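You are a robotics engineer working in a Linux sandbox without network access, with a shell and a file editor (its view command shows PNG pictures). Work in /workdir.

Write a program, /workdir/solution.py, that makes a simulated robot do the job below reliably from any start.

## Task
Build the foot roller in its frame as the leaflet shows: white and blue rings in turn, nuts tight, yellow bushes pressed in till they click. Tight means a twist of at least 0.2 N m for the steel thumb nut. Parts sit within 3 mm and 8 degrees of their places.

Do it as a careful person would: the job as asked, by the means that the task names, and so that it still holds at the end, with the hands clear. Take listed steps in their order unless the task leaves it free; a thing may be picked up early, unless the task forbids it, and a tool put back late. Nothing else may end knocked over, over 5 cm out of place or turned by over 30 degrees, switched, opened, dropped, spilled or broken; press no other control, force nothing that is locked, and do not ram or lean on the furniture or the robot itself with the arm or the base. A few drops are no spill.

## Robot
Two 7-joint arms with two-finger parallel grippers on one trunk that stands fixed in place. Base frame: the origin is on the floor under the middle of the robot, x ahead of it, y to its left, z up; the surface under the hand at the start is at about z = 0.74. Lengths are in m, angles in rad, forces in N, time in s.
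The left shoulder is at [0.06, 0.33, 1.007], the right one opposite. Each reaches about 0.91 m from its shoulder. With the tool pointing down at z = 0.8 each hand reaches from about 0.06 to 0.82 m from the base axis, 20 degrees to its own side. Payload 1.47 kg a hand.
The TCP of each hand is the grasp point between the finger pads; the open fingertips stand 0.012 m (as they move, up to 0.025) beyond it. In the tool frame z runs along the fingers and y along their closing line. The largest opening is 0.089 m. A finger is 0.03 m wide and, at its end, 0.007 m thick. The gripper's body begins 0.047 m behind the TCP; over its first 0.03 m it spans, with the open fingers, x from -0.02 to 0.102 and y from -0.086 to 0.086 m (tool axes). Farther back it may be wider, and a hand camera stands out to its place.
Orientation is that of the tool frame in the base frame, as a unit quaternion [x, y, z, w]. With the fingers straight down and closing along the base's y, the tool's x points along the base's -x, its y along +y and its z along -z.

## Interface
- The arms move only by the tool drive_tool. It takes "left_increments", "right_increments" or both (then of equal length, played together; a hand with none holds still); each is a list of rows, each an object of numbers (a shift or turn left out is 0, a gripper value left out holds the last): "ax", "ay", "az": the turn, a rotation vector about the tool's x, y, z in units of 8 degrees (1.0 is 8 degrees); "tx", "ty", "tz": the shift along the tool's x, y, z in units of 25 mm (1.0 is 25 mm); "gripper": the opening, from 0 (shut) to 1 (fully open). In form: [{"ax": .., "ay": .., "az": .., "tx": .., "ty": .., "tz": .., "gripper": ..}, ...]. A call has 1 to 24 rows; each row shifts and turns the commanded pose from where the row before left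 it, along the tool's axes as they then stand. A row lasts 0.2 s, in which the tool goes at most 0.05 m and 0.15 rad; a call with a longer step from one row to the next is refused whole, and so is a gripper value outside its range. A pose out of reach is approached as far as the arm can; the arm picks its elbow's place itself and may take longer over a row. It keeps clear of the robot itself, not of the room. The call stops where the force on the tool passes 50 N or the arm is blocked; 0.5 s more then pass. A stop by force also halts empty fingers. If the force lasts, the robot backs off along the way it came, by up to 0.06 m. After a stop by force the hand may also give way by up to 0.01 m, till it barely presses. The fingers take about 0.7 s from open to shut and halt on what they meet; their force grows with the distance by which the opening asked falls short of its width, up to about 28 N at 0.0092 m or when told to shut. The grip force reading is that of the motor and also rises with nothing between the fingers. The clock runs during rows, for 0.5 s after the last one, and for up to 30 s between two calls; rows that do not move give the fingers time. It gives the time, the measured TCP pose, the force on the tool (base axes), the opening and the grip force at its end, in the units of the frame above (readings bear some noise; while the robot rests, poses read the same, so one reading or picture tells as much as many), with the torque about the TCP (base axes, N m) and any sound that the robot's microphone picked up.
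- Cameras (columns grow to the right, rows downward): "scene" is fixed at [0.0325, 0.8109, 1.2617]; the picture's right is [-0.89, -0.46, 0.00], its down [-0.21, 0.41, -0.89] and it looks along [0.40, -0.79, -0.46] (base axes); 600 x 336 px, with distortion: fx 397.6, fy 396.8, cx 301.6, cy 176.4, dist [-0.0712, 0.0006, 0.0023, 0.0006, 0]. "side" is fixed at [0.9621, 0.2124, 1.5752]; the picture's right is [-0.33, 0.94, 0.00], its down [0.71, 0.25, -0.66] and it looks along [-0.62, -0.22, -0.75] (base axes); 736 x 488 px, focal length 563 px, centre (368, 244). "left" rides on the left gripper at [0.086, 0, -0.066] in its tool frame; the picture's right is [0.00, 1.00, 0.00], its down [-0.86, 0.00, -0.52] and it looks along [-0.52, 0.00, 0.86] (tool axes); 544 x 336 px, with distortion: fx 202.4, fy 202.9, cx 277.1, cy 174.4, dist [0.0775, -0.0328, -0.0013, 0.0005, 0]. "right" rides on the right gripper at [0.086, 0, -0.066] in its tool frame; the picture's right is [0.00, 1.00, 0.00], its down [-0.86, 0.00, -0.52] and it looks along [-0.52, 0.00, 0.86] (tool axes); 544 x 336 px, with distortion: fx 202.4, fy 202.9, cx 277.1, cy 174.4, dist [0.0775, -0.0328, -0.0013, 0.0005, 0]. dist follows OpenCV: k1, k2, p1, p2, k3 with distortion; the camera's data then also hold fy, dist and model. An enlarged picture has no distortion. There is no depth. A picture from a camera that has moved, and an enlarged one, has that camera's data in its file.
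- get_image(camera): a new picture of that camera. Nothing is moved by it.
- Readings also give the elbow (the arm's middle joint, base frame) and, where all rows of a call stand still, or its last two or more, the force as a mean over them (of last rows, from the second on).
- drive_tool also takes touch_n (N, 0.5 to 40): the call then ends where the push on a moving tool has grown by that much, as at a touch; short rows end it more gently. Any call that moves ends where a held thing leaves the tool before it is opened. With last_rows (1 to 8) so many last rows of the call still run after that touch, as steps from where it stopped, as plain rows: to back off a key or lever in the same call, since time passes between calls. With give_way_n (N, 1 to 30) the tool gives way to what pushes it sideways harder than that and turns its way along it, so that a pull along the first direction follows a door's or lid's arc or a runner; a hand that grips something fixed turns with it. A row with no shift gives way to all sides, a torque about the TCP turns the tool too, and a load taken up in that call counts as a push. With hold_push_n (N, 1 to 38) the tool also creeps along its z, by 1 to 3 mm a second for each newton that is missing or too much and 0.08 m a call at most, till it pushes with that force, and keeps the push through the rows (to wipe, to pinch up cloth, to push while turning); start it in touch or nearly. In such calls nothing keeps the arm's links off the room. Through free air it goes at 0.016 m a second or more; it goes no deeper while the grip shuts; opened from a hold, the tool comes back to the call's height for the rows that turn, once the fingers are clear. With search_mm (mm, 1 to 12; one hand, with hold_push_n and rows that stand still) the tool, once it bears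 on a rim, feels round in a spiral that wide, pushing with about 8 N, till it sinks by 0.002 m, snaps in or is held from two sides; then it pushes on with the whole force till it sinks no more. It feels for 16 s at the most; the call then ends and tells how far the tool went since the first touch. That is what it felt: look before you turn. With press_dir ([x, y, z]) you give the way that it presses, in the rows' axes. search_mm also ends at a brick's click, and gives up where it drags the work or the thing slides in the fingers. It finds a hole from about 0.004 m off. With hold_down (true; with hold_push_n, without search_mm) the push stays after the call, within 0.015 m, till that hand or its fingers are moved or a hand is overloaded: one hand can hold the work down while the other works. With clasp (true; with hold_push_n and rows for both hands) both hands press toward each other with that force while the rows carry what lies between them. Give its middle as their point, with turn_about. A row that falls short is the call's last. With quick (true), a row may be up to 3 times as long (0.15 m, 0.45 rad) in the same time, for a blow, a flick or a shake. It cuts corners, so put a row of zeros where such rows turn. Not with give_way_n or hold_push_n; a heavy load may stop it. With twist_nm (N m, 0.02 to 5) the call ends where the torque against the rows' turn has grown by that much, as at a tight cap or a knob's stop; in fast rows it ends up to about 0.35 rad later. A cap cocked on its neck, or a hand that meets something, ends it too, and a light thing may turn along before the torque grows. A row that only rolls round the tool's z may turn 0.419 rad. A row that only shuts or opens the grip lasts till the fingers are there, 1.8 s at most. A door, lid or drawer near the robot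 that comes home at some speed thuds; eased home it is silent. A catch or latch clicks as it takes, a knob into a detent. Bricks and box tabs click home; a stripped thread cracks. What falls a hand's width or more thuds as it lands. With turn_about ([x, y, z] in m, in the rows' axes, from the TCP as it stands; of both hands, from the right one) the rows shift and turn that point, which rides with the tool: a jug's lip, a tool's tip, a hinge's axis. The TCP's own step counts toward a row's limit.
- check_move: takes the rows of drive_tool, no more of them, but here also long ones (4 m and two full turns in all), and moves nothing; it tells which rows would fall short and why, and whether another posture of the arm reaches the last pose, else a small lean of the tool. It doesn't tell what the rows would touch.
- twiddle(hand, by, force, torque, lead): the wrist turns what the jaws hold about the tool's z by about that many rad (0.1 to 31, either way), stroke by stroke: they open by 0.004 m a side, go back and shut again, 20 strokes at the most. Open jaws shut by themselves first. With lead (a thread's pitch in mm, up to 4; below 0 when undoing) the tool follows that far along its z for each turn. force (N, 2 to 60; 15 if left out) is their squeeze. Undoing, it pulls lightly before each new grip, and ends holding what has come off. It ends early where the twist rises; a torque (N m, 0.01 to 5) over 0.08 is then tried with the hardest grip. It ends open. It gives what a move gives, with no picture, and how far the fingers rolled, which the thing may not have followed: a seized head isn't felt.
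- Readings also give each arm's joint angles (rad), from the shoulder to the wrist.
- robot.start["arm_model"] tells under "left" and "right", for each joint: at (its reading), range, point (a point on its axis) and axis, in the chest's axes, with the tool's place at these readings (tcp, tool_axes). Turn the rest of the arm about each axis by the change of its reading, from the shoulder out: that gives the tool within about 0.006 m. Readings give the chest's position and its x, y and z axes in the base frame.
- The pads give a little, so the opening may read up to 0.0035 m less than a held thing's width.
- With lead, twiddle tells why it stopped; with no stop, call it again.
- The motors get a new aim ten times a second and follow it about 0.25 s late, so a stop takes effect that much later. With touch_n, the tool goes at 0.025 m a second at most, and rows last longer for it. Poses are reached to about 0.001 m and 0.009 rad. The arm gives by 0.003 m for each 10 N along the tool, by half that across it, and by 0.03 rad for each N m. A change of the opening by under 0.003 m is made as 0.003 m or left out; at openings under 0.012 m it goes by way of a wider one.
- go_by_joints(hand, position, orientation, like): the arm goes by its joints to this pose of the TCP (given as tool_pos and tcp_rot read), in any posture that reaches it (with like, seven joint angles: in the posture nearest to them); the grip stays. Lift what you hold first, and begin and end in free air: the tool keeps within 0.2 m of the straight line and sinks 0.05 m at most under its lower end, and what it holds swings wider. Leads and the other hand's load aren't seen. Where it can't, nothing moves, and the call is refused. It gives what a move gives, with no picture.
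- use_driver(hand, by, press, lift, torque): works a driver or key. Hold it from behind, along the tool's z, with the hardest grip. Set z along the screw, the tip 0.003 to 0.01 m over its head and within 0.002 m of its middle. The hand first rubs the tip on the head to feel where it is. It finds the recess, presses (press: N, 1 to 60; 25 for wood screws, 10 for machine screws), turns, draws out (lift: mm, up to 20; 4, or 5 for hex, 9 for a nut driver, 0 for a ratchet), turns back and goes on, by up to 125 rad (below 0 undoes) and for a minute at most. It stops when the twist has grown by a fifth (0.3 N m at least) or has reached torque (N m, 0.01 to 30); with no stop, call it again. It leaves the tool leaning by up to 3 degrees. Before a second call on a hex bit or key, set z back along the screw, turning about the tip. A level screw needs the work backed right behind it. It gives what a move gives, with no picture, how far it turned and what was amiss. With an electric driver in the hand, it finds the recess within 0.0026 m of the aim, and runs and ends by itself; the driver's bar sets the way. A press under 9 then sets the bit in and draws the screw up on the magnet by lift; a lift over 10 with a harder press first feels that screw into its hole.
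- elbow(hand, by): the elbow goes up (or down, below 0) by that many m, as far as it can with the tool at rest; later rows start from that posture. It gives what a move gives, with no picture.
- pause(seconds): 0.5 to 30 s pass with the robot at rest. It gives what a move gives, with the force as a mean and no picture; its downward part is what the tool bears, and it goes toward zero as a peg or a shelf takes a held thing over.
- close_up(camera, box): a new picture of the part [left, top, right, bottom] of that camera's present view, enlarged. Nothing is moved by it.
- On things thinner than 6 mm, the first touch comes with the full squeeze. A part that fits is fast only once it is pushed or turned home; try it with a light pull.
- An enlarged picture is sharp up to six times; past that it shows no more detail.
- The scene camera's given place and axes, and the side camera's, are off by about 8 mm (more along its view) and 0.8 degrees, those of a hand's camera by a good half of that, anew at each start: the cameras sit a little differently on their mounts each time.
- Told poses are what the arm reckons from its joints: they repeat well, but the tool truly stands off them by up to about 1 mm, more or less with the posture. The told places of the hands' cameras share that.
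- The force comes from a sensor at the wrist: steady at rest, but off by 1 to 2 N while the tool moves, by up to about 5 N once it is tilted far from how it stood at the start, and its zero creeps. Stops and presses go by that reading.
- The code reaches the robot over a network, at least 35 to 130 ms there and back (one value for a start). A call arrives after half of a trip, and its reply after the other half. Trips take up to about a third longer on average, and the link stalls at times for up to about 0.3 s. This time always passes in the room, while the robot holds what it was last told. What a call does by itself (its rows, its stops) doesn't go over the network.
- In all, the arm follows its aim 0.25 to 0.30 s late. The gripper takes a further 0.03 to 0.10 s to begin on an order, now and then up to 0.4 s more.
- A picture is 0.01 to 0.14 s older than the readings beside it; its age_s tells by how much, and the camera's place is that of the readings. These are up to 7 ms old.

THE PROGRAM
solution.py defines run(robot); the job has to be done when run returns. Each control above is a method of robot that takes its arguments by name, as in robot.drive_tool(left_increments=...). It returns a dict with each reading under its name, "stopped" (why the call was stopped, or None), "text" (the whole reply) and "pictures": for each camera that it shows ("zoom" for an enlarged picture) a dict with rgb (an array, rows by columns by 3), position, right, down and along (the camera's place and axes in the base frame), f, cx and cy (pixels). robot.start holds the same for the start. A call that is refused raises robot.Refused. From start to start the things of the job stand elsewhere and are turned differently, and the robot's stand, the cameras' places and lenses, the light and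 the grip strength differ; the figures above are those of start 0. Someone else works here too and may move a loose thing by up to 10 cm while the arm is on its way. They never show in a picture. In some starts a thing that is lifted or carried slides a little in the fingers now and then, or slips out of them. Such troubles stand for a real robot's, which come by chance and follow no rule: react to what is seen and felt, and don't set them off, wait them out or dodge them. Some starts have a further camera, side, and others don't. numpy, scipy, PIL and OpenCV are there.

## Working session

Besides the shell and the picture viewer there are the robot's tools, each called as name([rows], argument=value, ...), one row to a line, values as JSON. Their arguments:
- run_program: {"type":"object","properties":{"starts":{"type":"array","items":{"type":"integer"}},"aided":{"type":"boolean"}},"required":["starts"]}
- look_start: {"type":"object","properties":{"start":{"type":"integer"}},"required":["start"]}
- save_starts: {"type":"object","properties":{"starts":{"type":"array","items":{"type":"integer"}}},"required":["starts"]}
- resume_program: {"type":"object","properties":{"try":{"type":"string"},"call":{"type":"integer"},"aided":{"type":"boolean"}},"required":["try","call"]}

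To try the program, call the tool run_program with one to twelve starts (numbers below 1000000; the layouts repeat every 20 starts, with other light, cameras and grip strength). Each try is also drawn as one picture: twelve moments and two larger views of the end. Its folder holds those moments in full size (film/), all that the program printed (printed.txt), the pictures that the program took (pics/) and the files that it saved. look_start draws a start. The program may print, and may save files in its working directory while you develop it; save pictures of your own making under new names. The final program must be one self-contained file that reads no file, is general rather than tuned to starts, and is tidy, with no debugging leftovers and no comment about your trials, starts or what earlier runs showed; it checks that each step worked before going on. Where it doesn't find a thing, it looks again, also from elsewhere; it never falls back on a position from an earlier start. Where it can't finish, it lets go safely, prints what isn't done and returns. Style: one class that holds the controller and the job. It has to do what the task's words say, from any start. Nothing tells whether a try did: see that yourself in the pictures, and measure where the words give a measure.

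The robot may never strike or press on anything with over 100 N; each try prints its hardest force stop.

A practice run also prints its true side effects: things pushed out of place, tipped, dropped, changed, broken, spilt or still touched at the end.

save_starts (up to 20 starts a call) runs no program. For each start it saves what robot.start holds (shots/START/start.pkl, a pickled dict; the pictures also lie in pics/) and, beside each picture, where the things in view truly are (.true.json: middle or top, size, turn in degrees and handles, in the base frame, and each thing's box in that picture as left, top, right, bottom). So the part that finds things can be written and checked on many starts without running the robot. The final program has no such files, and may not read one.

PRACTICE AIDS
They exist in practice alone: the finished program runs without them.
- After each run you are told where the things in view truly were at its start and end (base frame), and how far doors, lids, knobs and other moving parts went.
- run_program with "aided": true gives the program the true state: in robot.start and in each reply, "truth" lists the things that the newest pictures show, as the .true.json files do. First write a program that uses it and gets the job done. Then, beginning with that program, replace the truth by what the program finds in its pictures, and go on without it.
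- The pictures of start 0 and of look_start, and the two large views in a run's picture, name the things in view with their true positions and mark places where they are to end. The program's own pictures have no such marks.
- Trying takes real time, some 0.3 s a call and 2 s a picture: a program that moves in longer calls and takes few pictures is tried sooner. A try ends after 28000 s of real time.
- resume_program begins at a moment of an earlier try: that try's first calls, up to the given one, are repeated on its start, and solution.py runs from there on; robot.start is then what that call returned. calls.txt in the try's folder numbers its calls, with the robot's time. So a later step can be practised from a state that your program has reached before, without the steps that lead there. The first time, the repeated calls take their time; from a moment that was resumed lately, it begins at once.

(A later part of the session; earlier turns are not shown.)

run_program(starts=[20,21,23,44,26,49,30,31,33,37,22,25])

```text
start 20: the program did not end by itself; ended at 14 s after 6 calls; force stops 0; side effects: none; picture: runs/023_start20/film.png
truly, at the start (base frame, m): hexagon shaft middle [0.275, -0.015, 0.815], turned -90.0 degrees; knobbed ring middle [0.488, -0.132, 0.749], turned -122.0 degrees; ribbed ring middle [0.243, -0.406, 0.749], turned -174.0 degrees; knobbed ring middle [0.508, 0.088, 0.749], turned 133.0 degrees; ribbed ring middle [0.204, -0.029, 0.749], turned -101.0 degrees; knobbed ring middle [0.531, 0.363, 0.749], turned 121.0 degrees; hexagon shaft middle [0.275, -0.085, 0.815], turned -90.0 degrees; ribbed ring middle [0.307, -0.364, 0.749], turned 50.0 degrees; knobbed ring middle [0.247, 0.103, 0.749], turned 70.0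 degrees; ribbed ring middle [0.442, -0.216, 0.749], turned -68.0 degrees; knobbed ring middle [0.527, 0.181, 0.749], turned 70.0 degrees; ribbed ring middle [0.296, -0.216, 0.749], turned -44.0 degrees; side plate middle [0.356, 0.314, 0.745], turned -97.0 degrees; flanged bush middle [0.415, 0.149, 0.748], turned 54.0 degrees; steel thumb nut middle [0.525, -0.267, 0.747], turned -94.0 degrees; flanged bush middle [0.384, -0.241, 0.748], turned -35.0 degrees
truly, at the end (base frame, m): hexagon shaft middle [0.275, -0.015, 0.815], turned -90.0 degrees; knobbed ring middle [0.488, -0.132, 0.749], turned -122.0 degrees; ribbed ring middle [0.243, -0.406, 0.749], turned -174.0 degrees; knobbed ring middle [0.508, 0.088, 0.749], turned 133.0 degrees; ribbed ring middle [0.204, -0.029, 0.749], turned -101.0 degrees; knobbed ring middle [0.531, 0.363, 0.749], turned 121.0 degrees; hexagon shaft middle [0.275, -0.085, 0.815], turned -90.0 degrees; ribbed ring middle [0.307, -0.364, 0.749], turned 50.0 degrees; knobbed ring middle [0.247, 0.103, 0.749], turned 70.0 degrees; ribbed ring middle [0.442, -0.216, 0.749], turned -68.0 degrees; knobbed ring middle [0.527, 0.181, 0.749], turned 70.0 degrees; ribbed ring middle [0.296, -0.216, 0.749], turned -44.0 degrees; side plate middle [0.356, 0.314, 0.745], turned -97.0 degrees; flanged bush middle [0.415, 0.149, 0.748], turned 54.0 degrees; steel thumb nut middle [0.525, -0.267, 0.747], turned -94.0 degrees; flanged bush middle [0.384, -0.241, 0.748], turned -35.0 degrees

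start 21: the program ran to its end; ended at 1051 s after 402 calls; force stops 0; side effects: none; picture: runs/023_start21/film.png
truly, at the start (base frame, m): hexagon shaft middle [0.425, -0.015, 0.815], turned -90.0 degrees; knobbed ring middle [0.581, 0.125, 0.749], turned -110.0 degrees; ribbed ring middle [0.651, -0.196, 0.749], turned -52.0 degrees; knobbed ring middle [0.483, 0.097, 0.749], turned -82.0 degrees; ribbed ring middle [0.444, -0.147, 0.749], turned 55.0 degrees; knobbed ring middle [0.771, 0.285, 0.749], turned -81.0 degrees; hexagon shaft middle [0.425, -0.085, 0.815], turned -90.0 degrees; ribbed ring middle [0.602, -0.29, 0.749], turned -154.0 degrees; knobbed ring middle [0.665, 0.041, 0.749], turned -130.0 degrees; ribbed ring middle [0.62, -0.037, 0.749], turned 81.0 degrees; knobbed ring middle [0.683, 0.281, 0.749], turned -136.0 degrees; ribbed ring middle [0.458, -0.26, 0.749], turned -21.0 degrees; side plate middle [0.399, 0.249, 0.745], turned 93.0 degrees; flanged bush middle [0.387, -0.371, 0.748], turned -115.0 degrees; steel thumb nut middle [0.536, -0.238, 0.747], turned -161.0 degrees; flanged bush middle [0.482, -0.356, 0.748], turned -21.0 degrees
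truly, at the end (base frame, m): hexagon shaft middle [0.555, -0.02, 0.823], turned -88.0 degrees; knobbed ring middle [0.555, -0.019, 0.817], turned -118.0 degrees; ribbed ring middle [0.555, -0.08, 0.817], turned -60.0 degrees; knobbed ring middle [0.555, -0.08, 0.799], turned -60.0 degrees; ribbed ring middle [0.555, -0.019, 0.799], turned 2.0 degrees; knobbed ring middle [0.555, -0.019, 0.853], turned -118.0 degrees; hexagon shaft middle [0.555, -0.08, 0.823], turned -91.0 degrees; ribbed ring middle [0.555, -0.08, 0.853], turned -121.0 degrees; knobbed ring middle [0.555, -0.019, 0.781], turned -118.0 degrees; ribbed ring middle [0.555, -0.08, 0.781], turned 180.0 degrees; knobbed ring middle [0.555, -0.08, 0.835], turned 179.0 degrees; ribbed ring middle [0.555, -0.019, 0.835], turned 2.0 degrees; side plate middle [0.555, -0.049, 0.869], turned 90.0 degrees; flanged bush middle [0.555, -0.079, 0.877], turned -34.0 degrees; steel thumb nut middle [0.555, 0.026, 0.882], turned -124.0 degrees; flanged bush middle [0.555, -0.019, 0.877], turned 38.0 degrees
Trying again: the fingers met something at the top plate.
fitted 17 calls 402

start 23: the program ran to its end; ended at 1046 s after 386 calls; force stops 0; side effects: none; picture: runs/023_start23/film.png
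truly, at the start (base frame, m): hexagon shaft middle [0.375, 0.135, 0.815], turned -90.0 degrees; knobbed ring middle [0.519, 0.286, 0.749], turned -94.0 degrees; ribbed ring middle [0.424, 0.155, 0.749], turned -94.0 degrees; knobbed ring middle [0.44, 0.249, 0.749], turned 54.0 degrees; ribbed ring middle [0.565, -0.049, 0.749], turned 101.0 degrees; knobbed ring middle [0.5, 0.564, 0.749], turned -35.0 degrees; hexagon shaft middle [0.375, 0.065, 0.815], turned -90.0 degrees; ribbed ring middle [0.496, -0.261, 0.749], turned -60.0 degrees; knobbed ring middle [0.369, 0.478, 0.749], turned -21.0 degrees; ribbed ring middle [0.38, -0.289, 0.749], turned 64.0 degrees; knobbed ring middle [0.61, 0.449, 0.749], turned 178.0 degrees; ribbed ring middle [0.493, -0.125, 0.749], turned -105.0 degrees; side plate middle [0.358, 0.287, 0.745], turned 93.0 degrees; flanged bush middle [0.615, -0.101, 0.748], turned -98.0 degrees; steel thumb nut middle [0.47, -0.039, 0.747], turned 105.0 degrees; flanged bush middle [0.417, -0.211, 0.748], turned -110.0 degrees
truly, at the end (base frame, m): hexagon shaft middle [0.505, 0.131, 0.823], turned -89.0 degrees; knobbed ring middle [0.505, 0.071, 0.799], turned -119.0 degrees; ribbed ring middle [0.506, 0.071, 0.781], turned 0.0 degrees; knobbed ring middle [0.505, 0.13, 0.781], turned 1.0 degrees; ribbed ring middle [0.505, 0.13, 0.799], turned 61.0 degrees; knobbed ring middle [0.506, 0.13, 0.853], turned -119.0 degrees; hexagon shaft middle [0.505, 0.071, 0.823], turned -90.0 degrees; ribbed ring middle [0.505, 0.13, 0.835], turned -60.0 degrees; knobbed ring middle [0.505, 0.07, 0.835], turned -60.0 degrees; ribbed ring middle [0.505, 0.071, 0.853], turned 60.0 degrees; knobbed ring middle [0.505, 0.13, 0.817], turned 121.0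 degrees; ribbed ring middle [0.505, 0.071, 0.817], turned -120.0 degrees; side plate middle [0.505, 0.101, 0.869], turned 90.0 degrees; flanged bush middle [0.505, 0.131, 0.877], turned -77.0 degrees; steel thumb nut middle [0.505, 0.176, 0.882], turned 111.0 degrees; flanged bush middle [0.505, 0.071, 0.877], turned -64.0 degrees
Trying again: the blue ring is no longer where it was.
fitted 17 calls 386

start 44: the program ran to its end; ended at 1073 s after 416 calls; force stops 0; side effects: none; picture: runs/023_start44/film.png
truly, at the start (base frame, m): hexagon shaft middle [0.375, -0.015, 0.815], turned -90.0 degrees; knobbed ring middle [0.638, 0.01, 0.749], turned -90.0 degrees; ribbed ring middle [0.514, -0.258, 0.749], turned 24.0 degrees; knobbed ring middle [0.555, 0.336, 0.749], turned -135.0 degrees; ribbed ring middle [0.382, -0.49, 0.749], turned 122.0 degrees; knobbed ring middle [0.4, 0.107, 0.749], turned 121.0 degrees; hexagon shaft middle [0.375, -0.085, 0.815], turned -90.0 degrees; ribbed ring middle [0.653, -0.113, 0.749], turned 136.0 degrees; knobbed ring middle [0.437, -0.102, 0.749], turned -83.0 degrees; ribbed ring middle [0.53, -0.352, 0.749], turned -82.0 degrees; knobbed ring middle [0.74, 0.121, 0.749], turned -38.0 degrees; ribbed ring middle [0.576, -0.165, 0.749], turned -143.0 degrees; side plate middle [0.457, 0.283, 0.745], turned -84.0 degrees; flanged bush middle [0.313, 0.045, 0.748], turned 104.0 degrees; steel thumb nut middle [0.304, -0.099, 0.747], turned 173.0 degrees; flanged bush middle [0.571, -0.074, 0.748], turned 65.0 degrees
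truly, at the end (base frame, m): hexagon shaft middle [0.505, -0.02, 0.823], turned -90.0 degrees; knobbed ring middle [0.505, -0.08, 0.799], turned -59.0 degrees; ribbed ring middle [0.505, -0.08, 0.817], turned 61.0 degrees; knobbed ring middle [0.506, -0.02, 0.853], turned -180.0 degrees; ribbed ring middle [0.505, -0.08, 0.853], turned 180.0 degrees; knobbed ring middle [0.505, -0.02, 0.817], turned 122.0 degrees; hexagon shaft middle [0.505, -0.08, 0.823], turned -90.0 degrees; ribbed ring middle [0.505, -0.02, 0.799], turned 120.0 degrees; knobbed ring middle [0.506, -0.02, 0.781], turned -60.0 degrees; ribbed ring middle [0.505, -0.02, 0.835], turned -60.0 degrees; knobbed ring middle [0.506, -0.08, 0.835], turned -60.0 degrees; ribbed ring middle [0.505, -0.08, 0.781], turned -59.0 degrees; side plate middle [0.506, -0.05, 0.869], turned -90.0 degrees; flanged bush middle [0.506, -0.08, 0.877], turned 30.0 degrees; steel thumb nut middle [0.505, 0.026, 0.882], turned 145.0 degrees; flanged bush middle [0.505, -0.02, 0.877], turned -18.0 degrees
Trying again: the yellow bush is no longer where it was.
fitted 17 calls 416

start 26: the program ran to its end; ended at 1123 s after 387 calls; force stops 0; side effects: none; picture: runs/023_start26/film.png
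truly, at the start (base frame, m): hexagon shaft middle [0.425, 0.085, 0.815], turned -90.0 degrees; knobbed ring middle [0.655, 0.187, 0.749], turned -76.0 degrees; ribbed ring middle [0.477, -0.263, 0.749], turned 169.0 degrees; knobbed ring middle [0.534, 0.196, 0.749], turned 49.0 degrees; ribbed ring middle [0.511, -0.352, 0.749], turned -173.0 degrees; knobbed ring middle [0.656, 0.428, 0.749], turned -118.0 degrees; hexagon shaft middle [0.425, 0.015, 0.815], turned -90.0 degrees; ribbed ring middle [0.54, -0.246, 0.749], turned 160.0 degrees; knobbed ring middle [0.427, 0.25, 0.749], turned 108.0 degrees; ribbed ring middle [0.655, -0.035, 0.749], turned -177.0 degrees; knobbed ring middle [0.687, 0.292, 0.749], turned 31.0 degrees; ribbed ring middle [0.64, -0.355, 0.749], turned -60.0 degrees; side plate middle [0.491, 0.469, 0.745], turned -144.0 degrees; flanged bush middle [0.715, -0.302, 0.748], turned -131.0 degrees; steel thumb nut middle [0.371, -0.228, 0.747], turned -103.0 degrees; flanged bush middle [0.635, 0.036, 0.748], turned 67.0 degrees
truly, at the end (base frame, m): hexagon shaft middle [0.555, 0.081, 0.823], turned -90.0 degrees; knobbed ring middle [0.555, 0.021, 0.799], turned -59.0 degrees; ribbed ring middle [0.555, 0.021, 0.817], turned -180.0 degrees; knobbed ring middle [0.555, 0.08, 0.781], turned -120.0 degrees; ribbed ring middle [0.555, 0.08, 0.835], turned -120.0 degrees; knobbed ring middle [0.555, 0.081, 0.853], turned -180.0 degrees; hexagon shaft middle [0.555, 0.021, 0.823], turned -89.0 degrees; ribbed ring middle [0.555, 0.08, 0.799], turned -178.0 degrees; knobbed ring middle [0.555, 0.08, 0.817], turned 60.0 degrees; ribbed ring middle [0.555, 0.021, 0.781], turned -179.0 degrees; knobbed ring middle [0.555, 0.021, 0.835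], turned 1.0 degrees; ribbed ring middle [0.555, 0.021, 0.853], turned 1.0 degrees; side plate middle [0.555, 0.051, 0.869], turned 90.0 degrees; flanged bush middle [0.555, 0.021, 0.877], turned -79.0 degrees; steel thumb nut middle [0.555, -0.026, 0.882], turned -90.0 degrees; flanged bush middle [0.555, 0.081, 0.877], turned 79.0 degrees
fitted 17 calls 387

start 49: the program did not end by itself; ended at 15 s after 6 calls; force stops 0; side effects: none; picture: runs/023_start49/film.png
truly, at the start (base frame, m): hexagon shaft middle [0.325, -0.065, 0.815], turned -90.0 degrees; knobbed ring middle [0.56, 0.316, 0.749], turned -43.0 degrees; ribbed ring middle [0.509, -0.306, 0.749], turned 74.0 degrees; knobbed ring middle [0.556, -0.166, 0.749], turned 156.0 degrees; ribbed ring middle [0.62, -0.416, 0.749], turned 20.0 degrees; knobbed ring middle [0.312, 0.103, 0.749], turned -101.0 degrees; hexagon shaft middle [0.325, -0.135, 0.815], turned -90.0 degrees; ribbed ring middle [0.389, -0.369, 0.749], turned 146.0 degrees; knobbed ring middle [0.647, 0.165, 0.749], turned 29.0 degrees; ribbed ring middle [0.506, -0.515, 0.749], turned 52.0 degrees; knobbed ring middle [0.435, 0.072, 0.749], turned 68.0 degrees; ribbed ring middle [0.29, -0.357, 0.749], turned -140.0 degrees; side plate middle [0.35, 0.244, 0.745], turned 115.0 degrees; flanged bush middle [0.348, -0.241, 0.748], turned 57.0 degrees; steel thumb nut middle [0.436, -0.476, 0.747], turned 81.0 degrees; flanged bush middle [0.258, -0.301, 0.748], turned 98.0 degrees
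truly, at the end (base frame, m): hexagon shaft middle [0.325, -0.065, 0.815], turned -90.0 degrees; knobbed ring middle [0.56, 0.316, 0.749], turned -43.0 degrees; ribbed ring middle [0.509, -0.306, 0.749], turned 74.0 degrees; knobbed ring middle [0.556, -0.166, 0.749], turned 156.0 degrees; ribbed ring middle [0.62, -0.416, 0.749], turned 20.0 degrees; knobbed ring middle [0.312, 0.103, 0.749], turned -101.0 degrees; hexagon shaft middle [0.325, -0.135, 0.815], turned -90.0 degrees; ribbed ring middle [0.389, -0.369, 0.749], turned 146.0 degrees; knobbed ring middle [0.647, 0.165, 0.749], turned 29.0 degrees; ribbed ring middle [0.506, -0.515, 0.749], turned 52.0 degrees; knobbed ring middle [0.435, 0.072, 0.749], turned 68.0 degrees; ribbed ring middle [0.29, -0.357, 0.749], turned -140.0 degrees; side plate middle [0.35, 0.244, 0.745], turned 115.0 degrees; flanged bush middle [0.348, -0.241, 0.748], turned 57.0 degrees; steel thumb nut middle [0.436, -0.476, 0.747], turned 81.0 degrees; flanged bush middle [0.258, -0.301, 0.748], turned 98.0 degrees

start 30: the program ran to its end; ended at 1290 s after 496 calls; force stops 0; side effects: none; picture: runs/023_start30/film.png
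truly, at the start (base frame, m): hexagon shaft middle [0.375, 0.085, 0.815], turned -90.0 degrees; knobbed ring middle [0.484, 0.352, 0.749], turned 119.0 degrees; ribbed ring middle [0.471, -0.287, 0.749], turned 61.0 degrees; knobbed ring middle [0.507, 0.527, 0.749], turned 100.0 degrees; ribbed ring middle [0.348, -0.099, 0.749], turned 40.0 degrees; knobbed ring middle [0.486, 0.218, 0.749], turned 42.0 degrees; hexagon shaft middle [0.375, 0.015, 0.815], turned -90.0 degrees; ribbed ring middle [0.733, -0.189, 0.749], turned 112.0 degrees; knobbed ring middle [0.602, 0.111, 0.749], turned 44.0 degrees; ribbed ring middle [0.322, 0.06, 0.749], turned 142.0 degrees; knobbed ring middle [0.347, 0.436, 0.749], turned -128.0 degrees; ribbed ring middle [0.556, -0.113, 0.749], turned -158.0 degrees; side plate middle [0.342, 0.258, 0.745], turned 97.0 degrees; flanged bush middle [0.627, -0.002, 0.748], turned 41.0 degrees; steel thumb nut middle [0.374, -0.265, 0.747], turned -90.0 degrees; flanged bush middle [0.652, -0.324, 0.748], turned 24.0 degrees
truly, at the end (base frame, m): hexagon shaft middle [0.505, 0.08, 0.823], turned -91.0 degrees; knobbed ring middle [0.505, 0.08, 0.817], turned 59.0 degrees; ribbed ring middle [0.505, 0.02, 0.853], turned 60.0 degrees; knobbed ring middle [0.505, 0.08, 0.853], turned 59.0 degrees; ribbed ring middle [0.505, 0.02, 0.817], turned 60.0 degrees; knobbed ring middle [0.505, 0.02, 0.799], turned 0.0 degrees; hexagon shaft middle [0.505, 0.02, 0.823], turned -90.0 degrees; ribbed ring middle [0.505, 0.08, 0.835], turned 179.0 degrees; knobbed ring middle [0.505, 0.081, 0.781], turned 59.0 degrees; ribbed ring middle [0.505, 0.08, 0.799], turned -121.0 degrees; knobbed ring middle [0.505, 0.02, 0.835], turned 120.0 degrees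; ribbed ring middle [0.505, 0.02, 0.781], turned -120.0 degrees; side plate middle [0.506, 0.05, 0.869], turned 90.0 degrees; flanged bush middle [0.506, 0.08, 0.877], turned 78.0 degrees; steel thumb nut middle [0.505, -0.026, 0.882], turned -71.0 degrees; flanged bush middle [0.506, 0.02, 0.877], turned 78.0 degrees
Trying again: the white ring has slipped out of the fingers.
Trying again: the blue ring has slipped out of the fingers.
Trying again: the white ring has slipped out of the fingers.
Trying again: the top plate has slipped out of the fingers.
Trying again: the yellow bush is no longer where it was.
fitted 17 calls 496

start 31: the program ran to its end; ended at 1020 s after 384 calls; force stops 0; side effects: none; picture: runs/023_start31/film.png
truly, at the start (base frame, m): hexagon shaft middle [0.275, 0.035, 0.815], turned -90.0 degrees; knobbed ring middle [0.525, -0.056, 0.749], turned 87.0 degrees; ribbed ring middle [0.293, -0.134, 0.749], turned 93.0 degrees; knobbed ring middle [0.537, 0.079, 0.749], turned -130.0 degrees; ribbed ring middle [0.498, -0.245, 0.749], turned 83.0 degrees; knobbed ring middle [0.462, 0.225, 0.749], turned -34.0 degrees; hexagon shaft middle [0.275, -0.035, 0.815], turned -90.0 degrees; ribbed ring middle [0.295, -0.263, 0.749], turned -141.0 degrees; knobbed ring middle [0.33, 0.109, 0.749], turned 80.0 degrees; ribbed ring middle [0.416, -0.25, 0.749], turned 130.0 degrees; knobbed ring middle [0.456, 0.351, 0.749], turned -20.0 degrees; ribbed ring middle [0.469, -0.473, 0.749], turned 9.0 degrees; side plate middle [0.314, 0.28, 0.745], turned -108.0 degrees; flanged bush middle [0.363, -0.143, 0.748], turned 39.0 degrees; steel thumb nut middle [0.492, -0.155, 0.747], turned 104.0 degrees; flanged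 bush middle [0.313, -0.44, 0.748], turned 30.0 degrees
truly, at the end (base frame, m): hexagon shaft middle [0.405, 0.03, 0.823], turned -88.0 degrees; knobbed ring middle [0.405, -0.03, 0.799], turned 118.0 degrees; ribbed ring middle [0.405, -0.03, 0.781], turned 58.0 degrees; knobbed ring middle [0.405, 0.03, 0.817], turned -117.0 degrees; ribbed ring middle [0.405, -0.03, 0.817], turned 120.0 degrees; knobbed ring middle [0.405, -0.03, 0.835], turned -62.0 degrees; hexagon shaft middle [0.405, -0.03, 0.823], turned -91.0 degrees; ribbed ring middle [0.405, 0.031, 0.835], turned -116.0 degrees; knobbed ring middle [0.405, 0.03, 0.781], turned 3.0 degrees; ribbed ring middle [0.405, 0.03, 0.799], turned 122.0 degrees; knobbed ring middle [0.405, 0.031, 0.853], turned -58.0 degrees; ribbed ring middle [0.405, -0.03, 0.853], turned 58.0 degrees; side plate middle [0.406, 0.0, 0.869], turned -90.0 degrees; flanged bush middle [0.406, 0.03, 0.877], turned 97.0 degrees; steel thumb nut middle [0.405, 0.076, 0.882], turned 127.0 degrees; flanged bush middle [0.406, -0.03, 0.877], turned 119.0 degrees
Trying again: the white ring is no longer where it was.
fitted 17 calls 384

start 33: the program did not end by itself; ended at 15 s after 6 calls; force stops 0; side effects: none; picture: runs/023_start33/film.png
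truly, at the start (base frame, m): hexagon shaft middle [0.425, 0.035, 0.815], turned -90.0 degrees; knobbed ring middle [0.424, 0.341, 0.749], turned 101.0 degrees; ribbed ring middle [0.491, -0.172, 0.749], turned -15.0 degrees; knobbed ring middle [0.524, 0.156, 0.749], turned 144.0 degrees; ribbed ring middle [0.69, -0.048, 0.749], turned 169.0 degrees; knobbed ring middle [0.631, 0.185, 0.749], turned -21.0 degrees; hexagon shaft middle [0.425, -0.035, 0.815], turned -90.0 degrees; ribbed ring middle [0.648, -0.31, 0.749], turned 29.0 degrees; knobbed ring middle [0.672, 0.028, 0.749], turned -57.0 degrees; ribbed ring middle [0.58, -0.172, 0.749], turned -47.0 degrees; knobbed ring middle [0.399, 0.154, 0.749], turned -103.0 degrees; ribbed ring middle [0.526, -0.362, 0.749], turned 120.0 degrees; side plate middle [0.701, 0.316, 0.745], turned 135.0 degrees; flanged bush middle [0.645, -0.188, 0.748], turned -54.0 degrees; steel thumb nut middle [0.465, -0.243, 0.747], turned 77.0 degrees; flanged bush middle [0.46, -0.335, 0.748], turned 111.0 degrees
truly, at the end (base frame, m): hexagon shaft middle [0.425, 0.035, 0.815], turned -90.0 degrees; knobbed ring middle [0.424, 0.341, 0.749], turned 101.0 degrees; ribbed ring middle [0.491, -0.172, 0.749], turned -15.0 degrees; knobbed ring middle [0.524, 0.156, 0.749], turned 144.0 degrees; ribbed ring middle [0.69, -0.048, 0.749], turned 169.0 degrees; knobbed ring middle [0.631, 0.185, 0.749], turned -21.0 degrees; hexagon shaft middle [0.425, -0.035, 0.815], turned -90.0 degrees; ribbed ring middle [0.648, -0.31, 0.749], turned 29.0 degrees; knobbed ring middle [0.672, 0.028, 0.749], turned -57.0 degrees; ribbed ring middle [0.58, -0.172, 0.749], turned -47.0 degrees; knobbed ring middle [0.399, 0.154, 0.749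], turned -103.0 degrees; ribbed ring middle [0.526, -0.362, 0.749], turned 120.0 degrees; side plate middle [0.701, 0.316, 0.745], turned 135.0 degrees; flanged bush middle [0.645, -0.188, 0.748], turned -54.0 degrees; steel thumb nut middle [0.465, -0.243, 0.747], turned 77.0 degrees; flanged bush middle [0.46, -0.335, 0.748], turned 111.0 degrees

start 37: the program ran to its end; ended at 1271 s after 497 calls; force stops 0; side effects: none; picture: runs/023_start37/film.png
truly, at the start (base frame, m): hexagon shaft middle [0.475, -0.015, 0.815], turned -90.0 degrees; knobbed ring middle [0.567, 0.32, 0.749], turned -13.0 degrees; ribbed ring middle [0.736, 0.044, 0.749], turned 56.0 degrees; knobbed ring middle [0.633, 0.099, 0.749], turned 96.0 degrees; ribbed ring middle [0.605, -0.488, 0.749], turned -80.0 degrees; knobbed ring middle [0.729, 0.136, 0.749], turned -47.0 degrees; hexagon shaft middle [0.475, -0.085, 0.815], turned -90.0 degrees; ribbed ring middle [0.757, -0.328, 0.749], turned -176.0 degrees; knobbed ring middle [0.796, 0.301, 0.749], turned -155.0 degrees; ribbed ring middle [0.728, -0.209, 0.749], turned -140.0 degrees; knobbed ring middle [0.657, 0.408, 0.749], turned -45.0 degrees; ribbed ring middle [0.571, -0.354, 0.749], turned -126.0 degrees; side plate middle [0.508, 0.16, 0.745], turned -55.0 degrees; flanged bush middle [0.428, -0.167, 0.748], turned 32.0 degrees; steel thumb nut middle [0.613, -0.252, 0.747], turned -23.0 degrees; flanged bush middle [0.586, -0.183, 0.748], turned -173.0 degrees
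truly, at the end (base frame, m): hexagon shaft middle [0.606, -0.02, 0.823], turned -90.0 degrees; knobbed ring middle [0.606, -0.08, 0.835], turned -60.0 degrees; ribbed ring middle [0.606, -0.079, 0.781], turned 61.0 degrees; knobbed ring middle [0.606, -0.02, 0.781], turned -60.0 degrees; ribbed ring middle [0.606, -0.08, 0.853], turned -60.0 degrees; knobbed ring middle [0.606, -0.079, 0.799], turned -60.0 degrees; hexagon shaft middle [0.606, -0.08, 0.823], turned -90.0 degrees; ribbed ring middle [0.606, -0.019, 0.835], turned 179.0 degrees; knobbed ring middle [0.605, -0.02, 0.817], turned 180.0 degrees; ribbed ring middle [0.605, -0.02, 0.799], turned -120.0 degrees; knobbed ring middle [0.606, -0.02, 0.853], turned -1.0 degrees; ribbed ring middle [0.606, -0.08, 0.817], turned -120.0 degrees; side plate middle [0.606, -0.05, 0.869], turned -90.0 degrees; flanged bush middle [0.606, -0.08, 0.877], turned 60.0 degrees; steel thumb nut middle [0.605, 0.027, 0.882], turned 1.0 degrees; flanged bush middle [0.606, -0.02, 0.877], turned -125.0 degrees
Trying again: the white ring is no longer where it was.
Trying again: the thumb nut has slipped out of the fingers.
fitted 17 calls 497

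start 22: the program ran to its end; ended at 1115 s after 417 calls; force stops 0; side effects: none; picture: runs/023_start22/film.png
truly, at the start (base frame, m): hexagon shaft middle [0.325, 0.035, 0.815], turned -90.0 degrees; knobbed ring middle [0.529, 0.19, 0.749], turned -100.0 degrees; ribbed ring middle [0.34, -0.148, 0.749], turned 154.0 degrees; knobbed ring middle [0.459, 0.275, 0.749], turned 13.0 degrees; ribbed ring middle [0.545, 0.013, 0.749], turned -158.0 degrees; knobbed ring middle [0.613, 0.288, 0.749], turned -166.0 degrees; hexagon shaft middle [0.325, -0.035, 0.815], turned -90.0 degrees; ribbed ring middle [0.542, -0.062, 0.749], turned -83.0 degrees; knobbed ring middle [0.445, 0.162, 0.749], turned 61.0 degrees; ribbed ring middle [0.459, -0.167, 0.749], turned -46.0 degrees; knobbed ring middle [0.444, 0.504, 0.749], turned 3.0 degrees; ribbed ring middle [0.3, -0.356, 0.749], turned 24.0 degrees; side plate middle [0.308, 0.298, 0.745], turned 66.0 degrees; flanged bush middle [0.272, -0.288, 0.748], turned -103.0 degrees; steel thumb nut middle [0.377, -0.083, 0.747], turned 179.0 degrees; flanged bush middle [0.591, -0.293, 0.748], turned -41.0 degrees
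truly, at the end (base frame, m): hexagon shaft middle [0.455, 0.03, 0.823], turned -90.0 degrees; knobbed ring middle [0.455, -0.03, 0.799], turned -120.0 degrees; ribbed ring middle [0.455, -0.03, 0.817], turned 180.0 degrees; knobbed ring middle [0.455, 0.03, 0.817], turned 1.0 degrees; ribbed ring middle [0.455, -0.03, 0.781], turned 180.0 degrees; knobbed ring middle [0.455, -0.029, 0.835], turned 180.0 degrees; hexagon shaft middle [0.455, -0.03, 0.823], turned -90.0 degrees; ribbed ring middle [0.455, 0.03, 0.799], turned -59.0 degrees; knobbed ring middle [0.455, 0.03, 0.781], turned 121.0 degrees; ribbed ring middle [0.455, 0.03, 0.835], turned -60.0 degrees; knobbed ring middle [0.455, 0.03, 0.853], turned -60.0 degrees; ribbed ring middle [0.455, -0.03, 0.853], turned 60.0 degrees; side plate middle [0.455, 0.0, 0.869], turned 90.0 degrees; flanged bush middle [0.455, -0.03, 0.877], turned -58.0 degrees; steel thumb nut middle [0.455, 0.076, 0.882], turned 180.0 degrees; flanged bush middle [0.456, 0.03, 0.877], turned 13.0 degrees
Trying again: the blue ring has slipped out of the fingers.
Trying again: the blue ring is no longer where it was.
fitted 17 calls 417

start 25: the program ran to its end; ended at 1050 s after 377 calls; force stops 0; side effects: none; picture: runs/023_start25/film.png
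truly, at the start (base frame, m): hexagon shaft middle [0.325, 0.085, 0.815], turned -90.0 degrees; knobbed ring middle [0.545, 0.284, 0.749], turned -124.0 degrees; ribbed ring middle [0.413, -0.221, 0.749], turned -120.0 degrees; knobbed ring middle [0.538, 0.112, 0.749], turned 128.0 degrees; ribbed ring middle [0.559, -0.074, 0.749], turned 171.0 degrees; knobbed ring middle [0.581, 0.419, 0.749], turned 112.0 degrees; hexagon shaft middle [0.325, 0.015, 0.815], turned -90.0 degrees; ribbed ring middle [0.296, -0.211, 0.749], turned -142.0 degrees; knobbed ring middle [0.303, -0.094, 0.749], turned -120.0 degrees; ribbed ring middle [0.339, -0.348, 0.749], turned -162.0 degrees; knobbed ring middle [0.423, 0.22, 0.749], turned 120.0 degrees; ribbed ring middle [0.525, -0.453, 0.749], turned -23.0 degrees; side plate middle [0.338, 0.355, 0.745], turned -85.0 degrees; flanged bush middle [0.259, 0.045, 0.748], turned 114.0 degrees; steel thumb nut middle [0.423, -0.298, 0.747], turned -108.0 degrees; flanged bush middle [0.382, 0.104, 0.748], turned -177.0 degrees
truly, at the end (base frame, m): hexagon shaft middle [0.455, 0.08, 0.823], turned -91.0 degrees; knobbed ring middle [0.455, 0.02, 0.835], turned -180.0 degrees; ribbed ring middle [0.455, 0.08, 0.799], turned -120.0 degrees; knobbed ring middle [0.455, 0.08, 0.781], turned 60.0 degrees; ribbed ring middle [0.456, 0.02, 0.781], turned 178.0 degrees; knobbed ring middle [0.455, 0.08, 0.853], turned 59.0 degrees; hexagon shaft middle [0.455, 0.02, 0.823], turned -91.0 degrees; ribbed ring middle [0.455, 0.02, 0.817], turned -124.0 degrees; knobbed ring middle [0.455, 0.08, 0.817], turned -120.0 degrees; ribbed ring middle [0.455, 0.08, 0.835], turned -121.0 degrees; knobbed ring middle [0.455, 0.02, 0.799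], turned 60.0 degrees; ribbed ring middle [0.455, 0.02, 0.853], turned -1.0 degrees; side plate middle [0.455, 0.05, 0.869], turned -90.0 degrees; flanged bush middle [0.455, 0.02, 0.877], turned 119.0 degrees; steel thumb nut middle [0.455, 0.126, 0.882], turned -68.0 degrees; flanged bush middle [0.455, 0.08, 0.877], turned -132.0 degrees
fitted 17 calls 377
```

```bash
cd /workdir; ls runs | tail -15; ls runs/023_start20; cat runs/023_start20/printed.txt | tail -20; tail -20 runs/023_start20/log.txt; cat runs/023_start20/calls.txt; wc -l src/*.py; free -m
```

```text
022_start15
022_start18
022_start3
023_start20
023_start21
023_start22
023_start23
023_start25
023_start26
023_start30
023_start31
023_start33
023_start37
023_start44
023_start49
calls.txt
film
film.png
log.txt
pics
printed.txt
solution.py
  #1 drive l t5 r20  p[329.2, 520.4, 1030.6] F[0.0, 0.0, 0.1] M[0.0, 0.0, 0.0] g88.9 q[-0.2, -0.5, -0.4, 2.3, -0.2, 1.3, -1.2] 
  #2 drive r t10 r24  p[451.7, -107.3, 1048.2] F[0.0, -0.4, 0.3] M[0.06, 0.01, 0.03] g88.9 q[1.0, -0.4, -0.3, 2.3, -0.4, 0.9, 0.7] 
  #3 drive r t11 r3  p[450.5, -99.9, 1050.2] F[-0.1, -0.3, -0.2] M[0.03, -0.01, 0.02] g88.9 q[0.9, -0.4, -0.2, 2.3, -0.5, 0.9, 0.9] 
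  #5 drive r t14 r9  p[379.9, -54.5, 939.9] F[0.3, -0.1, 0.4] M[0.02, 0.07, 0.0] g88.9 q[1.0, -0.3, -0.1, 2.5, -0.5, 0.7, 1.2] 
1 4.6 s drive_tool
2 10.0 s drive_tool
3 11.2 s drive_tool
4 11.3 s get_image
5 14.3 s drive_tool
6 14.3 s close_up
  116 src/00_head.py
  179 src/05_shapes.py
  230 src/10_ctrl.py
  106 src/20_fit.py
  151 src/30_find.py
  100 src/40_plan.py
  152 src/50_handle.py
  122 src/55_rescue.py
  196 src/60_job.py
 1352 total
               total        used        free      shared  buff/cache   available
Mem:            3984         336        3653          13         221        3648
Swap:              0           0           0
```

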